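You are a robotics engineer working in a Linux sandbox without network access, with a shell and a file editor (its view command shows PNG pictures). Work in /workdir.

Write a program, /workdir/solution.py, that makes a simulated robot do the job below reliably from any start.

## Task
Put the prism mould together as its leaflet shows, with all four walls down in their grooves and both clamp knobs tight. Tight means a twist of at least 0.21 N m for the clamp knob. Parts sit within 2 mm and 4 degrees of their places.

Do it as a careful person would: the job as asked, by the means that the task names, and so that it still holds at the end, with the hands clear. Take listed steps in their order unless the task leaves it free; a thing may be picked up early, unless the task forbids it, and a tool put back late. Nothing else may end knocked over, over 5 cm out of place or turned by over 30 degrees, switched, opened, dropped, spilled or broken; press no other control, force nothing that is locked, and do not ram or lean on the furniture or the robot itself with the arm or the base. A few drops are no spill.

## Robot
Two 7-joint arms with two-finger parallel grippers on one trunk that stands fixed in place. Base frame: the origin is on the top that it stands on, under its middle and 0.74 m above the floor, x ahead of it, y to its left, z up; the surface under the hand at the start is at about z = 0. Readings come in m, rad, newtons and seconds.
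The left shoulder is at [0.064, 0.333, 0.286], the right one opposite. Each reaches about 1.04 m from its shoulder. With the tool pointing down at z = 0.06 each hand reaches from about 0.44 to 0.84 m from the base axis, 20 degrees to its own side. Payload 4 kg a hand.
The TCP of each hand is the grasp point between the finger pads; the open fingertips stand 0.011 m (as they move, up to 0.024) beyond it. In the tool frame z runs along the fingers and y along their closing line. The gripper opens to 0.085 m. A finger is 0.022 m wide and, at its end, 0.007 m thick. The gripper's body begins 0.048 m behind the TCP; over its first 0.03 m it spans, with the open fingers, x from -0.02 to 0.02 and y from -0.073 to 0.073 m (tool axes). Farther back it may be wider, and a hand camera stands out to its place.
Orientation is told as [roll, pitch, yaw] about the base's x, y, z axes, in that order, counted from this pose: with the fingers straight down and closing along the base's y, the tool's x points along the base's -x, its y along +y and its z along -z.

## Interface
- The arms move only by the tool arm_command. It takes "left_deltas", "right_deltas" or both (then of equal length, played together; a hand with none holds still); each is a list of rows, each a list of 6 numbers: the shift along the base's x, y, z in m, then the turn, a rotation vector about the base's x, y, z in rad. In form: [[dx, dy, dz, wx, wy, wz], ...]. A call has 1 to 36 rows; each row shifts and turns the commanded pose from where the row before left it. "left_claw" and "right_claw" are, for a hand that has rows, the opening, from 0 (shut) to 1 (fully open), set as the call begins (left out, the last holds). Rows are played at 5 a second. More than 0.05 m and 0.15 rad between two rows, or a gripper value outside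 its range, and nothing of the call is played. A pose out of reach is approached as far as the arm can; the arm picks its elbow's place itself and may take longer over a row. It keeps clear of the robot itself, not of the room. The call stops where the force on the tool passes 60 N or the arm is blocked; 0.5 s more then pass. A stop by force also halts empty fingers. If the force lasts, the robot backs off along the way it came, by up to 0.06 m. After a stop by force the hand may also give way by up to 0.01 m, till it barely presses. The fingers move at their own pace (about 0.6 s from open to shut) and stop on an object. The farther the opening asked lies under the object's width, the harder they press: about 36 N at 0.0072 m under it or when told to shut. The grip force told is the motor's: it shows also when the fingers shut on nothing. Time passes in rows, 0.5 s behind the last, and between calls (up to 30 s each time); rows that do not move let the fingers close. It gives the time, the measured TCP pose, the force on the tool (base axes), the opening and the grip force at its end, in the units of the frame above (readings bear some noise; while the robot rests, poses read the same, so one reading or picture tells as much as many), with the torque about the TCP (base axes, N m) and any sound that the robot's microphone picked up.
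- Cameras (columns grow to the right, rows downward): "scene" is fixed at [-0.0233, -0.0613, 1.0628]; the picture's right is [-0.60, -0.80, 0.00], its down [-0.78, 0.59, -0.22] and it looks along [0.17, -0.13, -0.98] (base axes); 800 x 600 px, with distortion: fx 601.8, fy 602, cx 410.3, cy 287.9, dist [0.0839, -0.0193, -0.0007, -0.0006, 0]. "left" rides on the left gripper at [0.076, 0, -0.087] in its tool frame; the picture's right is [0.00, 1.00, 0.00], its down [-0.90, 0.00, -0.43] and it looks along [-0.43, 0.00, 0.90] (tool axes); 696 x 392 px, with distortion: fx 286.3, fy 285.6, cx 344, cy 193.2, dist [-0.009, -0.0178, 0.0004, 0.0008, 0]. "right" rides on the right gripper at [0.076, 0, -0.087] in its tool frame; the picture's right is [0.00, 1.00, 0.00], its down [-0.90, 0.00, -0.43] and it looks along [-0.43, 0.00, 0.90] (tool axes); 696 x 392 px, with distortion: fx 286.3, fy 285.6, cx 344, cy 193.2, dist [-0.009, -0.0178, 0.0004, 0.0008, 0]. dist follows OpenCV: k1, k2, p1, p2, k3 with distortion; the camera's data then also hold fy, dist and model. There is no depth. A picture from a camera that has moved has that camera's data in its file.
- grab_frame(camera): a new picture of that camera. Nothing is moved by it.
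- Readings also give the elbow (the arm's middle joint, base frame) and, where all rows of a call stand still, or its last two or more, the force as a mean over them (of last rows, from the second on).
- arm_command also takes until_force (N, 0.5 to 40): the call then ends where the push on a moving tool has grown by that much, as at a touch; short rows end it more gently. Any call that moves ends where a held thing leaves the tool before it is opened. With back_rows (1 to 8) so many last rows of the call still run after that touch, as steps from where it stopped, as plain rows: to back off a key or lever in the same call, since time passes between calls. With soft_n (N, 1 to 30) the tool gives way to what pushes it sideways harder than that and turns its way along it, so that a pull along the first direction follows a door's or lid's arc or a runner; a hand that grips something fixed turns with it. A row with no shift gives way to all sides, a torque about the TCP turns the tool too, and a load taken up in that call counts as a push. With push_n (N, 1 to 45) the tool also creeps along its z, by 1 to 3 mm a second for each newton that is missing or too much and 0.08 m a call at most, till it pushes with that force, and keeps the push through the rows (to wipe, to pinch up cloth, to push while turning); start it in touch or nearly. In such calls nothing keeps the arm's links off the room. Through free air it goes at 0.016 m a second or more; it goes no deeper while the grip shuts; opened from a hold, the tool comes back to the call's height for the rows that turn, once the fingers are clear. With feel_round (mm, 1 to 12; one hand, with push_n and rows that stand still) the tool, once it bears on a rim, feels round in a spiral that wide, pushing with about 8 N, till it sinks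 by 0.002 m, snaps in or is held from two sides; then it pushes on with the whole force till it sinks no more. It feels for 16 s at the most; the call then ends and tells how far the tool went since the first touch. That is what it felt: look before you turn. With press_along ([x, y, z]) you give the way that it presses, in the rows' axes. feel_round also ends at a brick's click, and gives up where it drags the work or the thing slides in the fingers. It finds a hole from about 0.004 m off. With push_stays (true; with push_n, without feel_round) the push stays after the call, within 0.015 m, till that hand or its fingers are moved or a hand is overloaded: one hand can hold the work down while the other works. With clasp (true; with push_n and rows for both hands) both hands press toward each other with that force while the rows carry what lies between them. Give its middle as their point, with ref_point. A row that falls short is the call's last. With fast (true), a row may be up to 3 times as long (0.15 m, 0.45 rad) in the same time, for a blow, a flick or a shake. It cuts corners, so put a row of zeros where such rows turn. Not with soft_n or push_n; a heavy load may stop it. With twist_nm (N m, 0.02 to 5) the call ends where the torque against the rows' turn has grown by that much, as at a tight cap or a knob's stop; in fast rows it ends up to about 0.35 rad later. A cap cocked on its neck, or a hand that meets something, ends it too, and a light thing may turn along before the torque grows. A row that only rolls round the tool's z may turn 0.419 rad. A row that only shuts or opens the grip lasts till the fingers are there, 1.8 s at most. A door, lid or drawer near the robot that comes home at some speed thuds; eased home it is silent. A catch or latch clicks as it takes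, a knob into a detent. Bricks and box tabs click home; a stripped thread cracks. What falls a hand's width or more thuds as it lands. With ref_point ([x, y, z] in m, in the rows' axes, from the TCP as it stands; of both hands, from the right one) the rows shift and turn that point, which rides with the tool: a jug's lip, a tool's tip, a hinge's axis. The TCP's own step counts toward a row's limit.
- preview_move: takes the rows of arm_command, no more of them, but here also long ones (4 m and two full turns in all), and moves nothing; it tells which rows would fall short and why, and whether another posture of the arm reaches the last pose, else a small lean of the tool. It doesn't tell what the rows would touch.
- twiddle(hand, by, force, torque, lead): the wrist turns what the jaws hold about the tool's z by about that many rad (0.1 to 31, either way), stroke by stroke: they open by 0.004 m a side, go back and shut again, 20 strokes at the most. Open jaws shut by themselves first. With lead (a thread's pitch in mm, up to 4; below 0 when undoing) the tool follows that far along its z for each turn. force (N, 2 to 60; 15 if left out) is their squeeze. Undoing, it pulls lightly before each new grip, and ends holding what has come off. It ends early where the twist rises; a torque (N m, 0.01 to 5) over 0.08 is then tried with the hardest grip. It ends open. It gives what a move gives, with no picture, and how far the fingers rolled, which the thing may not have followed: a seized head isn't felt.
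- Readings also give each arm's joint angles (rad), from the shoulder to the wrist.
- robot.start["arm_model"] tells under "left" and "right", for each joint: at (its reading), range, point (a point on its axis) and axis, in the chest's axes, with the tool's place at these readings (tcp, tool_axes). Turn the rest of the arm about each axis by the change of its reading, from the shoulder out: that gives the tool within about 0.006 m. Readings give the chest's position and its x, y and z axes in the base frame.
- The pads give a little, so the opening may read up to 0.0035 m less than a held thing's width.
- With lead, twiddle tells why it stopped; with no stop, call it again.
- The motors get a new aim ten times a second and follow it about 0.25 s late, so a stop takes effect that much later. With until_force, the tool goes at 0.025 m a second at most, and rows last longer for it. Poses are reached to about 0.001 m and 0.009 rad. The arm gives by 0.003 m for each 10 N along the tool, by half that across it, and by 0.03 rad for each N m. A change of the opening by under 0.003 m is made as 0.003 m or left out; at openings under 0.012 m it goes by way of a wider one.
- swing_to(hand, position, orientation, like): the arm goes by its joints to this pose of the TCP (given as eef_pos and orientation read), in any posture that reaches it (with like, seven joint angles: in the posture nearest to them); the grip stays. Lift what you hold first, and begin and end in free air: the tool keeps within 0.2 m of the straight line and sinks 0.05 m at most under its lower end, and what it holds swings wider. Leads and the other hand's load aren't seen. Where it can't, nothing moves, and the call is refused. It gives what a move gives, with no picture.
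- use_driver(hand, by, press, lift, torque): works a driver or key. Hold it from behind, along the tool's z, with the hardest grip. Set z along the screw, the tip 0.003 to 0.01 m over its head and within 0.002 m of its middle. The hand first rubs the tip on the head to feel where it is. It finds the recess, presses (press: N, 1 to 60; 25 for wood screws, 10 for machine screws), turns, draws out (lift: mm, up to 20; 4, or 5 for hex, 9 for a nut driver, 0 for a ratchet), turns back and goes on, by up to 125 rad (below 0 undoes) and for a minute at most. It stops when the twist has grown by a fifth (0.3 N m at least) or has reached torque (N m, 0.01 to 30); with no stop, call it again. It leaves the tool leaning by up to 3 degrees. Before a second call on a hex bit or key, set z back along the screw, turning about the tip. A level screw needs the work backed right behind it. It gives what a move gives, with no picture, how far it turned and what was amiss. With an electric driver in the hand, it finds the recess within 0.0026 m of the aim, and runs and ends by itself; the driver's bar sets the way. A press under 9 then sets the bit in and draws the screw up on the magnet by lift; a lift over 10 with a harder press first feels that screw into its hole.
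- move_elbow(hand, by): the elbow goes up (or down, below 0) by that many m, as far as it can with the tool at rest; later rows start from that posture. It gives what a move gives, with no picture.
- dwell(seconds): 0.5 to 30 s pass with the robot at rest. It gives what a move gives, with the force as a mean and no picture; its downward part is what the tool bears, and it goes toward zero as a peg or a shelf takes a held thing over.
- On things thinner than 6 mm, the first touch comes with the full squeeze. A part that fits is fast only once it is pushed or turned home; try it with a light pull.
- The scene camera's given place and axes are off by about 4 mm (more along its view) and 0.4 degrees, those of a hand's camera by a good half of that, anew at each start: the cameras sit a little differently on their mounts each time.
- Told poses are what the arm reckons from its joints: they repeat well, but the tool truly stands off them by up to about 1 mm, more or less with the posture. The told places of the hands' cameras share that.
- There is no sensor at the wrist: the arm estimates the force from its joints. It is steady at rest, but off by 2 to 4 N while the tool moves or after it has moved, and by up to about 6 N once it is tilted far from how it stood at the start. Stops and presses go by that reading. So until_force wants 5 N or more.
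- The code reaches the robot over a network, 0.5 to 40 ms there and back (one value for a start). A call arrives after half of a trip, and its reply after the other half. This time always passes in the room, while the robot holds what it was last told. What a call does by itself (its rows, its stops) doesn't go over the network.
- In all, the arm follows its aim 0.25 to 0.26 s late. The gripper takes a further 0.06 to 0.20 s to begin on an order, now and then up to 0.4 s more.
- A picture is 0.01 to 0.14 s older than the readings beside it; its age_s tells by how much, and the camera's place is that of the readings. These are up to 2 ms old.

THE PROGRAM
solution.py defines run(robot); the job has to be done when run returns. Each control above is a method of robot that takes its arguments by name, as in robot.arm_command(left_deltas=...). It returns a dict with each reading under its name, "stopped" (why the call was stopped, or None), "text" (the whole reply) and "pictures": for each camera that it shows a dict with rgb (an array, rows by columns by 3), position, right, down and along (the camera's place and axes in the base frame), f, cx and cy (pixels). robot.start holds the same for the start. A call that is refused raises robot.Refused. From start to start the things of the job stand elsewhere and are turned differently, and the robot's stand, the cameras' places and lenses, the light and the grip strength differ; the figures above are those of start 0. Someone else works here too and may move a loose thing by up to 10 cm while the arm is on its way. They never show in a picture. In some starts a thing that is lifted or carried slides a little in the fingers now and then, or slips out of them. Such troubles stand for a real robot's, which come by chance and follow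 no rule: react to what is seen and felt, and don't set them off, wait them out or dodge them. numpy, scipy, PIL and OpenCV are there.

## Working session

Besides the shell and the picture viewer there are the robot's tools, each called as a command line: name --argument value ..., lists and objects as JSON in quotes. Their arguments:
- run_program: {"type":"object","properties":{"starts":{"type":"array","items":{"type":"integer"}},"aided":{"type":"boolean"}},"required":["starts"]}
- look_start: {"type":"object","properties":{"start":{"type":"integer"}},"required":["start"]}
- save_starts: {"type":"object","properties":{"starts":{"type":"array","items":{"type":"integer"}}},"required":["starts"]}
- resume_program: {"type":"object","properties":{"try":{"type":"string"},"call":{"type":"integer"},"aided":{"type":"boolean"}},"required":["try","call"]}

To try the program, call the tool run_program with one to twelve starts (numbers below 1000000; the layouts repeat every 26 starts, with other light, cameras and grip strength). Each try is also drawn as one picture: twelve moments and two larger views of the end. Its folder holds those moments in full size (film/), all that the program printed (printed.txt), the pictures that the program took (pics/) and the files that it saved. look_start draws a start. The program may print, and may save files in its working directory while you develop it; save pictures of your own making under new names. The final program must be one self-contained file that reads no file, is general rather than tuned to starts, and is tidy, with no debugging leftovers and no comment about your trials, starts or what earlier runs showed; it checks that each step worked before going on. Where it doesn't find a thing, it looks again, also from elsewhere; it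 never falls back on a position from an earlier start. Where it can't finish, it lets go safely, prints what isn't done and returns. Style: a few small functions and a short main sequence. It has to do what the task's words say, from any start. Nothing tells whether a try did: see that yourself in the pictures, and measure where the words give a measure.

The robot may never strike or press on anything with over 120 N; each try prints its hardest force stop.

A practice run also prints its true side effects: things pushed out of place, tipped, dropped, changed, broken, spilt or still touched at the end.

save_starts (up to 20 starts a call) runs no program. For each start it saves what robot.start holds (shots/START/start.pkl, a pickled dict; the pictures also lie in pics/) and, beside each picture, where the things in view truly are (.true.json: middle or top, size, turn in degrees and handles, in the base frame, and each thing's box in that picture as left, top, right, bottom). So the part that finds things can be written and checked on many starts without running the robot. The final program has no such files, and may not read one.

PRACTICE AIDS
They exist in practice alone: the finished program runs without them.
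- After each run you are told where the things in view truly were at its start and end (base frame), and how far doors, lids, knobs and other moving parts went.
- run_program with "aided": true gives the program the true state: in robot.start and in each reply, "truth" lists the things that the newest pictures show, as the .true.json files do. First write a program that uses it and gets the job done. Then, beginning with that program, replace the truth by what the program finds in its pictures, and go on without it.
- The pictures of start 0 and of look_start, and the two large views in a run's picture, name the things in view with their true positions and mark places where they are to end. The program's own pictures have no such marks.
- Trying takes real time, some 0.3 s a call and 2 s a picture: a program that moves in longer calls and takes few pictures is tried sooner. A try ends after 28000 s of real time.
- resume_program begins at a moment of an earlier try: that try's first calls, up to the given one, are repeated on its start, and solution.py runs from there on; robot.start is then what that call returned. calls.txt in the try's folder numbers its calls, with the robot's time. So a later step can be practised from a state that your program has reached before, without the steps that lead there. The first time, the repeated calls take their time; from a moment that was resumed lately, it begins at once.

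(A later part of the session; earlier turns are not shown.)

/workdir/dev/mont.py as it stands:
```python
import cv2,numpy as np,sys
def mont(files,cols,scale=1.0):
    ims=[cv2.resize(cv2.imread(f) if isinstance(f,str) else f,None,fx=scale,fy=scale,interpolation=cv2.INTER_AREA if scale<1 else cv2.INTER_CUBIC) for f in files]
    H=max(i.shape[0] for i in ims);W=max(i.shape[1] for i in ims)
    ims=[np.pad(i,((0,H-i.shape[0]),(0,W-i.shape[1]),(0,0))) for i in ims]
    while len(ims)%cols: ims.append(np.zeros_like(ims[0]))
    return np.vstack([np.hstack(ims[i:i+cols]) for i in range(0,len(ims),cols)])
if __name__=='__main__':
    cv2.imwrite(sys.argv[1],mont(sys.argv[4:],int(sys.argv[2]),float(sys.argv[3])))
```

View /workdir/dev/m2.png

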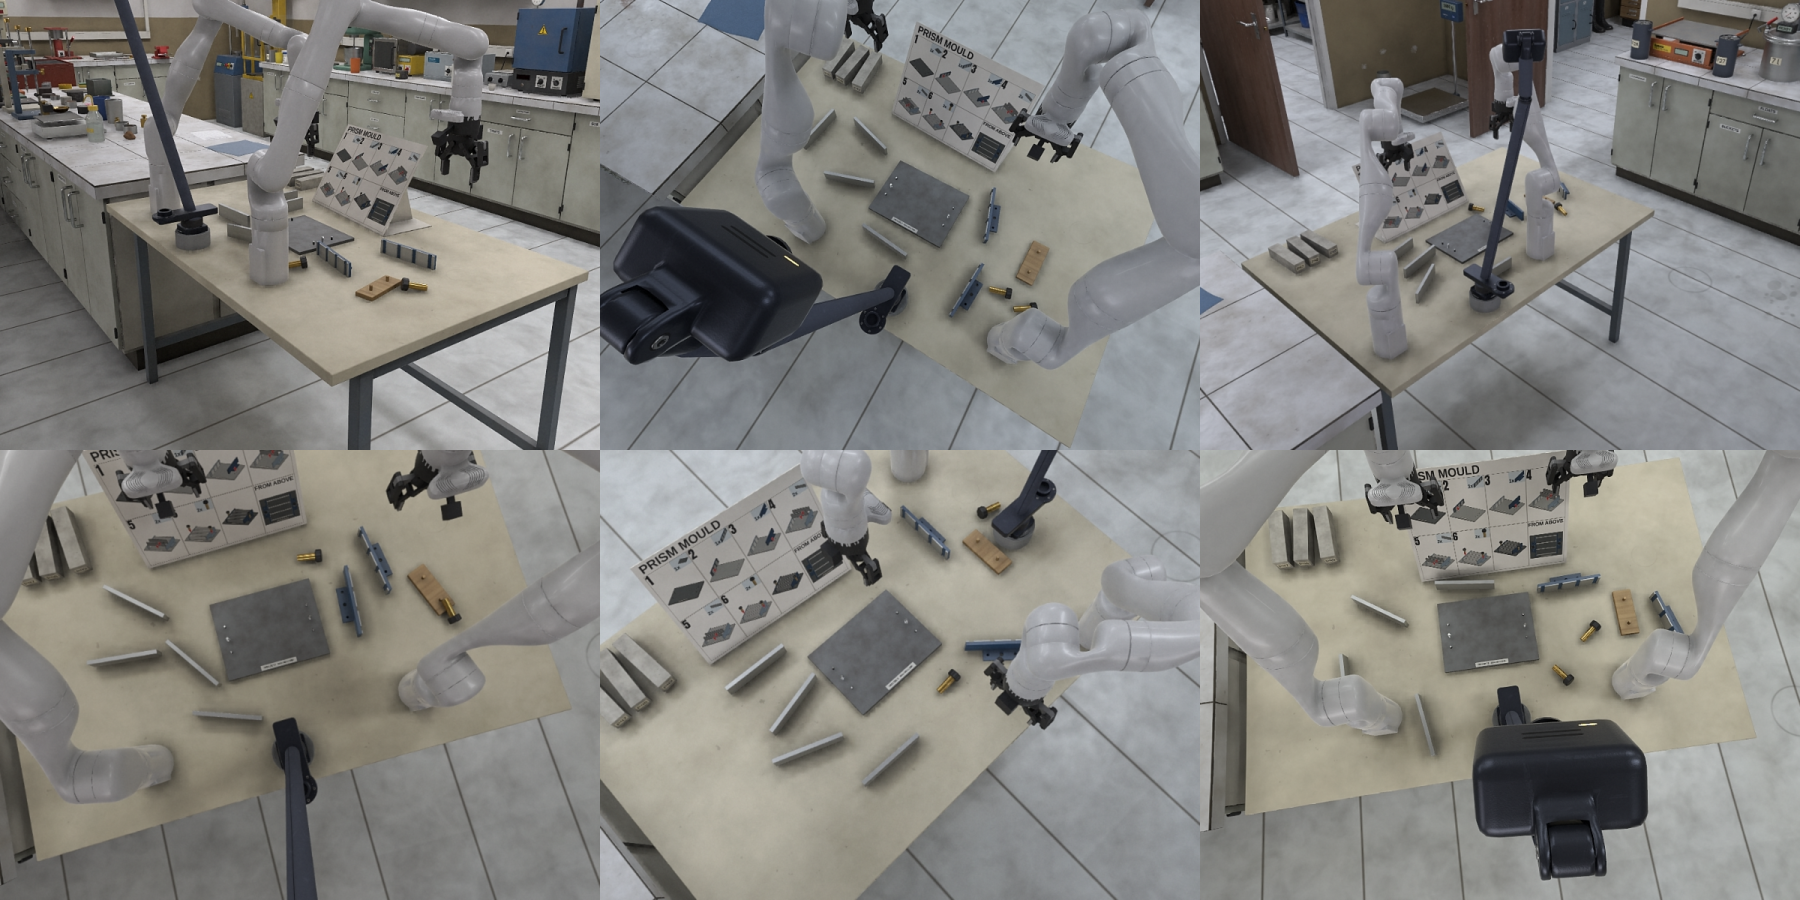

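View /workdir/dev/m3.png

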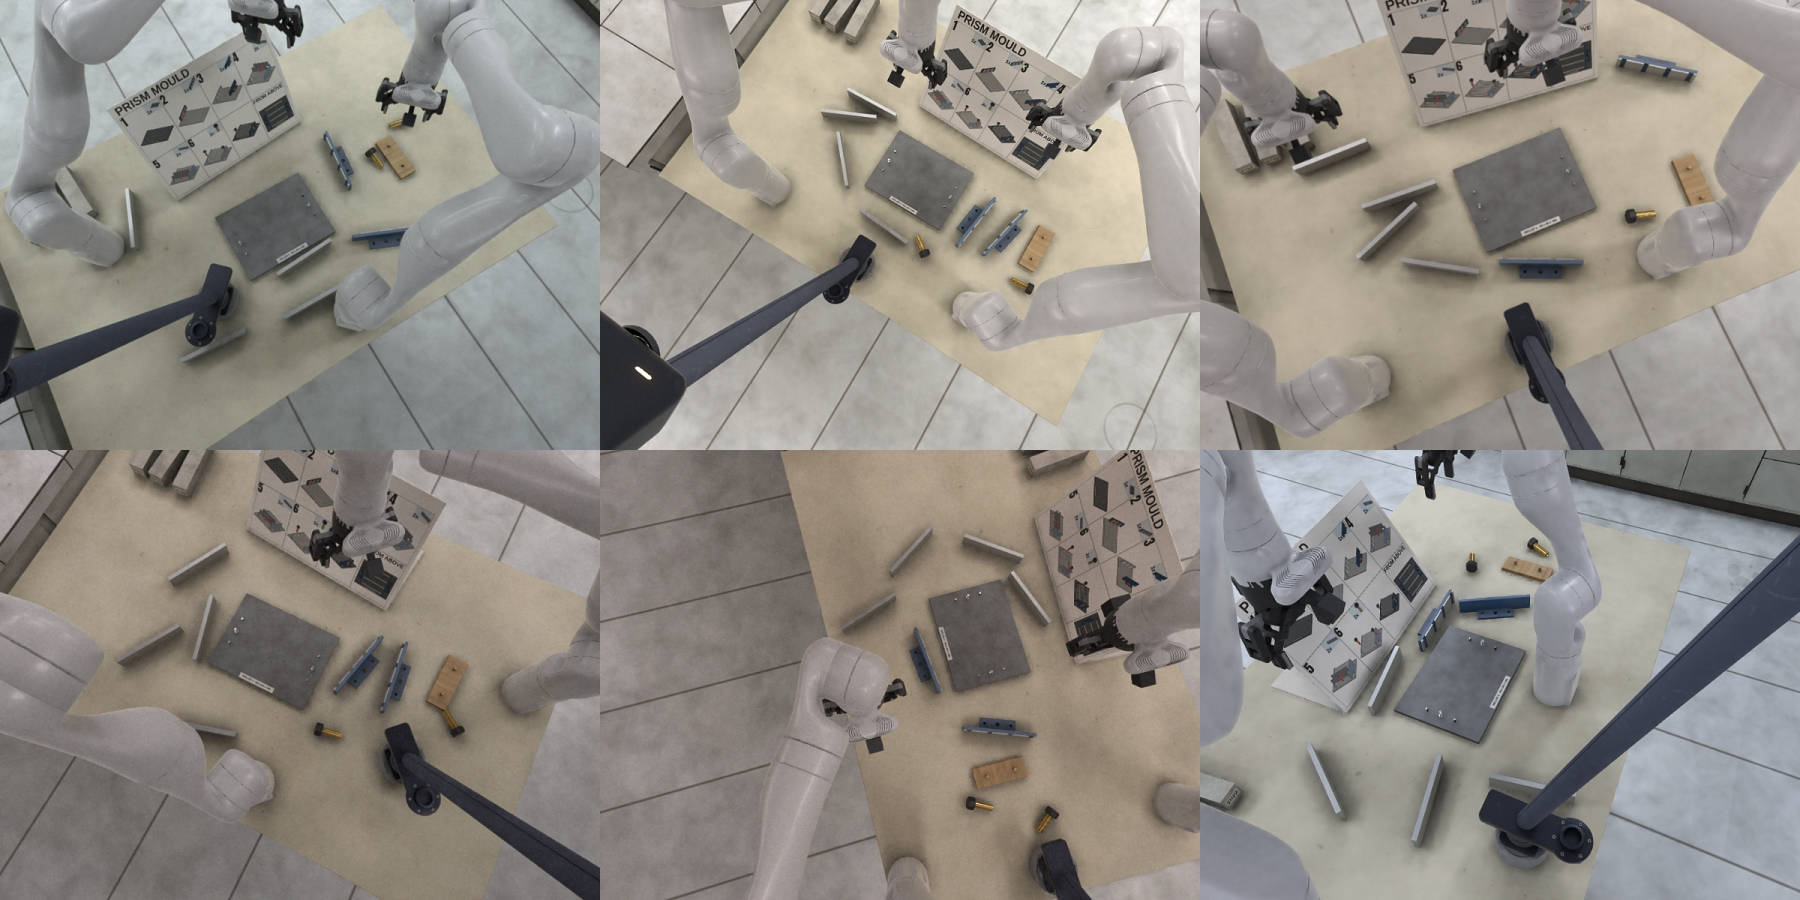

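View /workdir/dev/m4.png

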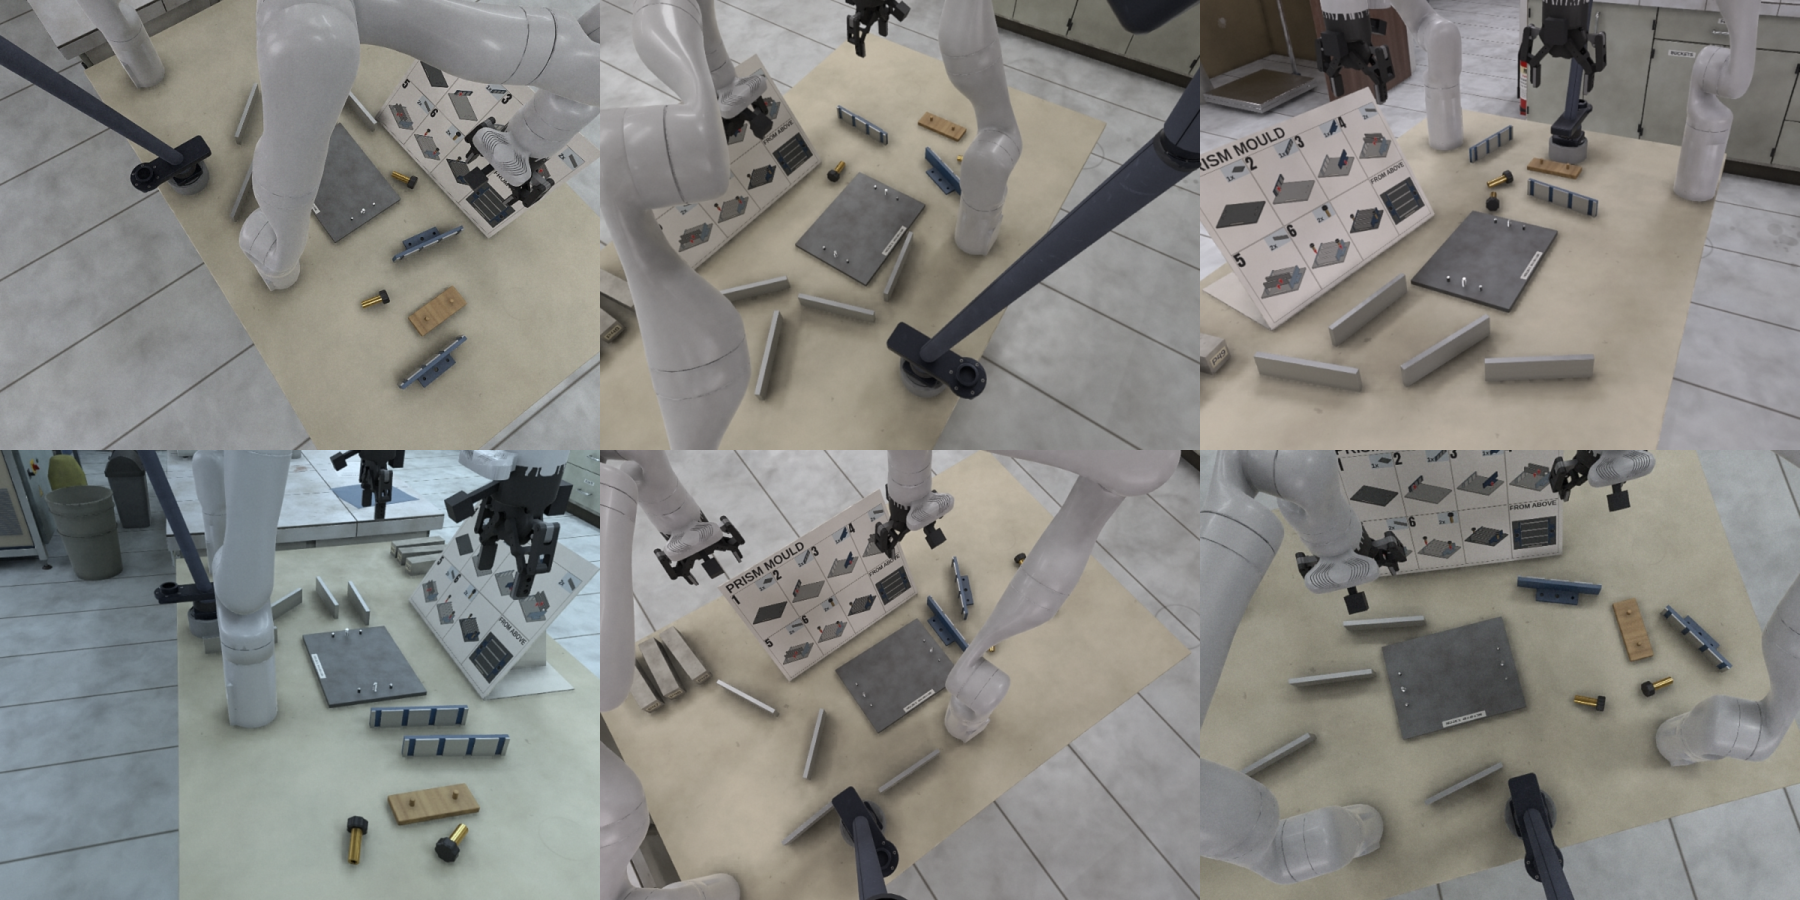

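```bash
cd /workdir; cat > dev/lib0.py <<'E'
import numpy as np, pickle
from scipy.spatial.transform import Rotation as Rot
R0=np.diag([-1.,1,-1])
CAM=np.array([0.076,0,-0.087])
def ori(rpy): return Rot.from_euler('xyz',rpy).as_matrix()@R0
def rpy(R): return Rot.from_matrix(R@R0.T).as_euler('xyz')
class B:
    def __init__(s,robot):
        s.r=robot; s.last=robot.start; s.shots=[]
    def pose(s,h): return np.array(s.last[h+'_eef_pos']),ori(s.last[h+'_orientation'])
    def go(s,h,p,R=None,step=0.045,**kw):
        p0,Ra=s.pose(h)
        if R is None: R=Ra
        d=np.array(p)-p0; w=Rot.from_matrix(R@Ra.T).as_rotvec()
        n=max(1,int(np.ceil(max(np.linalg.norm(d)/step,np.linalg.norm(w)/0.14))))
        rows=[list(map(float,np.r_[d,w]/n))]*n
        if 'claw' in kw: kw[h+'_claw']=kw.pop('claw')
        while rows:
            s.last=s.r.arm_command(**{h+'_deltas':rows[:36]},**kw); rows=rows[36:]
            if s.last['stopped']: print('STOP',s.last['stopped']); break
        return s.last
    def shot(s,h,name=''):
        r=s.r.grab_frame(camera=h)
        s.shots.append(dict(name=name,pic=r['pictures'][h],pose=s.pose(h) if h!='scene' else None,truth=r.get('truth'),width=s.last.get(h+'_width')))
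        return r
    def save(s): pickle.dump(s.shots,open('shots.pkl','wb'))
E
cat > dev/e1.py <<'E'
def run(robot):
    b=B(robot)
    print([k for k in robot.start]); print([a for a in dir(robot) if not a.startswith('_')])
    print(robot.start.get('truth'))
    r=b.go('left',[0.40,0.35,0.35]); print(r['text']); print(list(r), list(r['pictures']))
    h='right'
    R=ori([0,-0.63,0])
    def cam(pos,R): return np.array(pos)-R@CAM
    b.go(h,[0.42,-0.3,0.3])
    b.go(h,cam([0.40,-0.17,0.29],R),R); r=b.shot(h,'leaf'); print(r['text']); print(list(r))
    for z,x in ((0.29,0.51),(0.17,0.445)):
        for y in (-0.33,-0.225,-0.12,-0.02):
            b.go(h,cam([x,y,z],R),R); b.shot(h,'leaf')
    b.go(h,[0.4,-0.2,0.2],ori([0,0,0])); b.shot(h)
    for p,yaw in (([0.305,-0.28,0.07],0),([0.305,-0.28,0.07],-1.57),([0.371,-0.377,0.09],-1.57),([0.371,-0.377,0.09],0),([0.371,-0.377,0.09],1.57),([0.305,-0.56,0.07],0),([0.2,-0.44,0.07],0)):
        r=b.go(h,p,ori([0,0,yaw])); b.shot(h); print(r['right_joint angles'], r['time'])
    print(robot.preview_move(right_deltas=[[0,0,0.1,0,0,0],[0,0,0,0,0,3.0]]))
    print(robot.preview_move(right_deltas=[[0,0,0.1,0,0,0],[0,0,0,0,0,-3.0]]))
    print(robot.preview_move(right_deltas=[[-0.1,0.1,0,0,0,0]]))
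    b.save()
E
cat dev/lib0.py dev/e1.py > solution.py
```

```text
(no output)
```

run_program --starts '[4]' --aided true

```text
start 4: the program ran to its end; ended at 38 s after 39 calls; force stops 0; side effects: none; picture: runs/003_start4/film.png
truly, at the start (base frame, m): grooved end plate middle [0.371, -0.377, 0.02], turned 83.0 degrees; grooved end plate middle [0.431, -0.462, 0.02], turned 76.0 degrees; mould wall middle [0.124, -0.118, 0.02], turned -107.0 degrees; mould wall middle [0.299, 0.158, 0.02], turned 153.0 degrees; mould wall middle [0.33, 0.015, 0.02], turned -1.0 degrees; mould wall middle [0.447, 0.17, 0.02], turned 59.0 degrees; clamp knob middle [0.159, -0.288, 0.012], turned -104.0 degrees; clamp knob middle [0.167, -0.432, 0.012], turned 9.0 degrees; knob peg block middle [0.305, -0.56, 0.013], turned -90.0 degrees; prism mould leaflet middle [0.64, -0.172, 0.133], turned -89.0 degrees; prism mould base middle [0.305, -0.17, 0.014], turned -90.0 degrees; mortar prism middle [0.65, 0.246, 0.02], turned -85.0 degrees
truly, at the end (base frame, m): grooved end plate middle [0.371, -0.377, 0.02], turned 83.0 degrees; grooved end plate middle [0.431, -0.462, 0.02], turned 76.0 degrees; mould wall middle [0.124, -0.118, 0.02], turned -107.0 degrees; mould wall middle [0.299, 0.158, 0.02], turned 153.0 degrees; mould wall middle [0.33, 0.015, 0.02], turned -1.0 degrees; mould wall middle [0.447, 0.17, 0.02], turned 59.0 degrees; clamp knob middle [0.159, -0.288, 0.012], turned -104.0 degrees; clamp knob middle [0.167, -0.432, 0.012], turned 9.0 degrees; knob peg block middle [0.305, -0.56, 0.013], turned -90.0 degrees; prism mould base middle [0.305, -0.17, 0.014], turned -90.0 degrees; mortar prism middle [0.65, 0.37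, 0.02], turned -87.0 degrees; mortar prism middle [0.65, 0.308, 0.02], turned -92.0 degrees; mortar prism middle [0.65, 0.246, 0.02], turned -85.0 degrees
m', 'centre': [0.65, 0.246, 0.02], 'size': [0.04, 0.16, 0.04], 'yaw': -85.0, 'tilt': 0, 'foot_top_z': [0.0, 0.04]}], 'pictures': {}}
{'stopped': None, 'text': 'right hand would fall short: row 1 (row 1: joint 4 at its end (1 is at the shoulder); short by 0.141 m and 0.0 rad; no clear posture reaches the last pose from here; it does with the tool turned by [0.0, 0.524, 0.0] rad about the base axes)', 'right hand would fall short': 'row 1 (row 1: joint 4 at its end (1 is at the shoulder); short by 0.141 m and 0.0 rad; no clear posture reaches the last pose from here; it does with the tool turned by [0.0, 0.524, 0.0] rad about the base axes)', 'truth': [{'name': 'grooved end plate', 'centre': [0.371, -0.377, 0.02], 'size': [0.039, 0.176, 0.04], 'yaw': 83.0, 'tilt': 0, 'foot_top_z': [0.0, 0.04]}, {'name': 'grooved end plate', 'centre': [0.431, -0.462, 0.02], 'size': [0.039, 0.176, 0.04], 'yaw': 76.0, 'tilt': 0, 'foot_top_z': [0.0, 0.04]}, {'name': 'mould wall', 'centre': [0.124, -0.118, 0.02], 'size': [0.165, 0.01, 0.04], 'yaw': -107.0, 'tilt': 0, 'foot_top_z': [0.0, 0.04]}, {'name': 'mould wall', 'centre': [0.299, 0.158, 0.02], 'size': [0.165, 0.01, 0.04], 'yaw': 153.0, 'tilt': 0, 'foot_top_z': [0.0, 0.04]}, {'name': 'mould wall', 'centre': [0.33, 0.015, 0.02], 'size': [0.165, 0.01, 0.04], 'yaw': -1.0, 'tilt': 0, 'foot_top_z': [0.0, 0.04]}, {'name': 'mould wall', 'centre': [0.447, 0.17, 0.02], 'size': [0.165, 0.01, 0.04], 'yaw': 59.0, 'tilt': 0, 'foot_top_z': [0.0, 0.04]}, {'name': 'clamp knob', 'centre': [0.159, -0.288, 0.012], 'size': [0.032, 0.032, 0.062], 'yaw': -104.0, 'tilt': 81, 'foot_top_z': [-0.013, 0.037]}, {'name':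 'clamp knob', 'centre': [0.167, -0.432, 0.012], 'size': [0.032, 0.032, 0.062], 'yaw': 9.0, 'tilt': 81, 'foot_top_z': [-0.013, 0.037]}, {'name': 'knob peg block', 'centre': [0.305, -0.56, 0.013], 'size': [0.05, 0.13, 0.026], 'yaw': -90.0, 'tilt': 0, 'foot_top_z': [0.0, 0.026]}, {'name': 'prism mould base', 'centre': [0.305, -0.17, 0.014], 'size': [0.26, 0.2, 0.027], 'yaw': -90.0, 'tilt': 0, 'foot_top_z': [0.0, 0.027]}, {'name': 'mortar prism', 'centre': [0.65, 0.37, 0.02], 'size': [0.04, 0.16, 0.04], 'yaw': -87.0, 'tilt': 0, 'foot_top_z': [0.0, 0.04]}, {'name': 'mortar prism', 'centre': [0.65, 0.308, 0.02], 'size': [0.04, 0.16, 0.04], 'yaw': -92.0, 'tilt': 0, 'foot_top_z': [0.0, 0.04]}, {'name': 'mortar prism', 'centre': [0.65, 0.246, 0.02], 'size': [0.04, 0.16, 0.04], 'yaw': -85.0, 'tilt': 0, 'foot_top_z': [0.0, 0.04]}], 'pictures': {}}
```

```bash
cd /workdir; ls runs/003_start4 runs/003_start4/*/; cut -c1-700 runs/003_start4/printed.txt; cat runs/003_start4/calls.txt | cut -c1-200 | head -20
```

```text
runs/003_start4:
calls.txt
film
film.png
pics
printed.txt
shots.pkl
solution.py

runs/003_start4/film/:
00_0s.png
01_7s.png
02_7s.png
03_12s.png
04_12s.png
05_19s.png
06_19s.png
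07_26s.png
08_26s.png
09_34s.png
10_34s.png
11_38s.png

runs/003_start4/pics/:
000_left.json
000_left.png
000_right.json
000_right.png
000_scene.json
000_scene.png
005_right.json
005_right.png
007_right.json
007_right.png
009_right.json
009_right.png
011_right.json
011_right.png
014_right.json
014_right.png
016_right.json
016_right.png
018_right.json
018_right.png
021_right.json
021_right.png
023_right.json
023_right.png
025_right.json
025_right.png
027_right.json
027_right.png
030_right.json
030_right.png
032_right.json
032_right.png
034_right.json
034_right.png
037_right.json
037_right.png
039_right.json
039_right.png
041_right.json
041_right.png
['stopped', 'text', 'time', 'left_eef_pos', 'left_orientation', 'left_contact_force', 'left_wrist_torque', 'left_width', 'left_grip_force', 'left_joint angles', 'left_elbow', 'right_eef_pos', 'right_orientation', 'right_contact_force', 'right_wrist_torque', 'right_width', 'right_grip_force', 'right_joint angles', 'right_elbow', 'chest position', 'chest axes', 'truth', 'pictures', 'arm_model']
['Refused', 'start']
[{'name': 'grooved end plate', 'centre': [0.371, -0.377, 0.02], 'size': [0.039, 0.176, 0.04], 'yaw': 83.0, 'tilt': 0, 'foot_top_z': [0.0, 0.04]}, {'name': 'grooved end plate', 'centre': [0.431, -0.462, 0.02], 'size': [0.039, 0.176, 0.04], 'yaw': 76.0, 'tilt': 0, 'foot_top_z': [0.0, 0.04]}, {'name': 'mould wall', 'centre': [0.124, -0.118, 0.02], 'size': [0.165, 0.01, 0.04], 'yaw': -107.0, 'tilt': 0, 'foot_top_z': [0.0, 0.04]}, {'name': 'mould wall', 'centre': [0.299, 0.158, 0.02], 'size': [0.165, 0.01, 0.04], 'yaw': 153.0, 'tilt': 0, 'foot_top_z': [0.0, 0.04]}, {'name': 'mould wall', 'centre': [0.33, 0.015, 0.02], 'size': [0.165, 0.01, 0.04], 'yaw': -1.0, 'tilt': 0, 'foot_top_z': [0.0, 0.04]}
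time: 3.5
left_eef_pos: [0.3995, 0.3495, 0.35]
left_orientation: [-0.002, 0.002, 0.002]
left_contact_force: [1.1, 0.2, 1.3]
left_wrist_torque: [0.25, 0.05, 0.03]
left_width: 0.0852
left_grip_force: 0.0
left_joint angles: [-0.902, 0.152, -0.97, 1.625, 0.126, 1.433, 3.061]
left_elbow: [0.09, 0.381, 0.7028]
right_eef_pos: [0.4304, -0.4561, 0.2596]
right_orientation: [0.002, 0.0, 0.002]
right_contact_force: [-0.5, 0.1, 0.1]
right_wrist_torque: [-0.01, -0.08, -0.03]
right_width: 0.0852
right_grip_force: 0.1
right_joint angles: [0.408, 0.337, 0.993, 1.756, -0.3, 1.213, -2.475]
right_elbow: [0.1949, -0.2799, 0.6811]
left joints allow a turn about the tool's z of: [0.0, -6.109]
chest position: [0.0002, 0.0001, 0.2856]
chest axes: [[1.0, 0.0, 0.0], [0.0, 1.0, 0.0], [0.0, 0.0, 1.0]]
['stopped', 'text', 'time', 'left_eef_pos', 'left_orientation', 'left_contact_force', 'left_wrist_torque', 'left_width', 'left_grip_force', 'left_joint angles', 'left_elbow', 'right_eef_pos', 'right_orientation', 'right_contact_force', 'right_wrist_torque', 'right_width', 'right_grip_force', 'right_joint angles', 'right_elbow', "left joints allow a turn about the tool's z of", 'chest position', 'chest axes', 'truth', 'pictures'] []
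taken
['stopped', 'text', 'taken', 'truth', 'pictures']
[1.014, 0.583, 1.134, 2.477, -0.97, 0.644, -2.225] 22.9
[0.946, 1.67, 2.251, 2.485, -1.061, 2.049, -3.067] 26.4
[0.684, 1.471, 2.018, 2.267, -1.196, 1.848, -3.047] 27.7
[0.768, 1.236, 1.81, 2.278, -1.169, 1.527, -1.6] 30.6
[0.784, 1.016, 1.618, 2.271, -1.105, 1.257, -0.147] 33.5
[0.136, 1.192, 1.655, 2.215, -1.21, 1.41, -1.082] 36.5
[0.241, 1.148, 1.808, 2.534, -1.141, 1.353, -0.838] 37.6
{'stopped': None, 'text': 'every row is in reach', 'every row is in reach': '', 'truth': [{'name': 'grooved end plate', 'centre': [0.371, -0.377, 0.02], 'size': [0.039, 0.176, 0.04], 'yaw': 83.0, 'tilt': 0, 'foot_top_z': [0.0, 0.04]}, {'name': 'grooved end plate', 'centre': [0.431, -0.462, 0.02], 'size': [0.039, 0.176, 0.04], 'yaw': 76.0, 'tilt': 0, 'foot_top_z': [0.0, 0.04]}, {'name': 'mould wall', 'centre': [0.124, -0.118, 0.02], 'size': [0.165, 0.01, 0.04], 'yaw': -107.0, 'tilt': 0, 'foot_top_z': [0.0, 0.04]}, {'name': 'mould wall', 'centre': [0.299, 0.158, 0.02], 'size': [0.165, 0.01, 0.04], 'yaw': 153.0, 'tilt': 0, 'foot_top_z': [0.0, 0.04]}, {'name': 'mould wall', 'centre': [0.33, 0.01
{'stopped': None, 'text': 'right hand would fall short: row 2 (row 2: joint 6, 7 at its end (1 is at the shoulder); short by 0.002 m and 0.454 rad; another posture of the arm reaches the last pose)', 'right hand would fall short': 'row 2 (row 2: joint 6, 7 at its end (1 is at the shoulder); short by 0.002 m and 0.454 rad; another posture of the arm reaches the last pose)', 'truth': [{'name': 'grooved end plate', 'centre': [0.371, -0.377, 0.02], 'size': [0.039, 0.176, 0.04], 'yaw': 83.0, 'tilt': 0, 'foot_top_z': [0.0, 0.04]}, {'name': 'grooved end plate', 'centre': [0.431, -0.462, 0.02], 'size': [0.039, 0.176, 0.04], 'yaw': 76.0, 'tilt': 0, 'foot_top_z':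 [0.0, 0.04]}, {'name': 'mould wall', '
{'stopped': None, 'text': 'right hand would fall short: row 1 (row 1: joint 4 at its end (1 is at the shoulder); short by 0.141 m and 0.0 rad; no clear posture reaches the last pose from here; it does with the tool turned by [0.0, 0.524, 0.0] rad about the base axes)', 'right hand would fall short': 'row 1 (row 1: joint 4 at its end (1 is at the shoulder); short by 0.141 m and 0.0 rad; no clear posture reaches the last pose from here; it does with the tool turned by [0.0, 0.524, 0.0] rad about the base axes)', 'truth': [{'name': 'grooved end plate', 'centre': [0.371, -0.377, 0.02], 'size': [0.039, 0.176, 0.04], 'yaw': 83.0, 'tilt': 0, 'foot_top_z': [0.0, 0.04]}, {'name': 'grooved end plate',
1 3.5 s arm_command
2 5.0 s arm_command
3 6.7 s arm_command
4 6.7 s grab_frame
5 8.2 s arm_command
6 8.2 s grab_frame
7 9.5 s arm_command
8 9.5 s grab_frame
9 10.6 s arm_command
10 10.6 s grab_frame
11 11.8 s arm_command
12 11.8 s grab_frame
13 14.3 s arm_command
14 14.3 s grab_frame
15 16.4 s arm_command
16 16.4 s grab_frame
17 18.6 s arm_command
18 18.6 s grab_frame
19 19.7 s arm_command
20 19.7 s grab_frame
```

```bash
cd /workdir; python3 - <<'E'
import sys; sys.path.insert(0,'dev')
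from mont import *
import pickle
S=pickle.load(open('runs/003_start4/shots.pkl','rb'))
im=[s['pic']['rgb'][::-1,::-1,::-1].copy() for s in S]
cv2.imwrite('dev/m1.png',mont([im[0]],1,2.3))
cv2.imwrite('dev/m2.png',mont([im[i][100:] for i in (4,3,2,1,8,7,6,5)],2,1.35))
cv2.imwrite('dev/m3.png',mont([im[i][100:] for i in range(9,17)],2,1.35))
E
```

```text
(no output)
```

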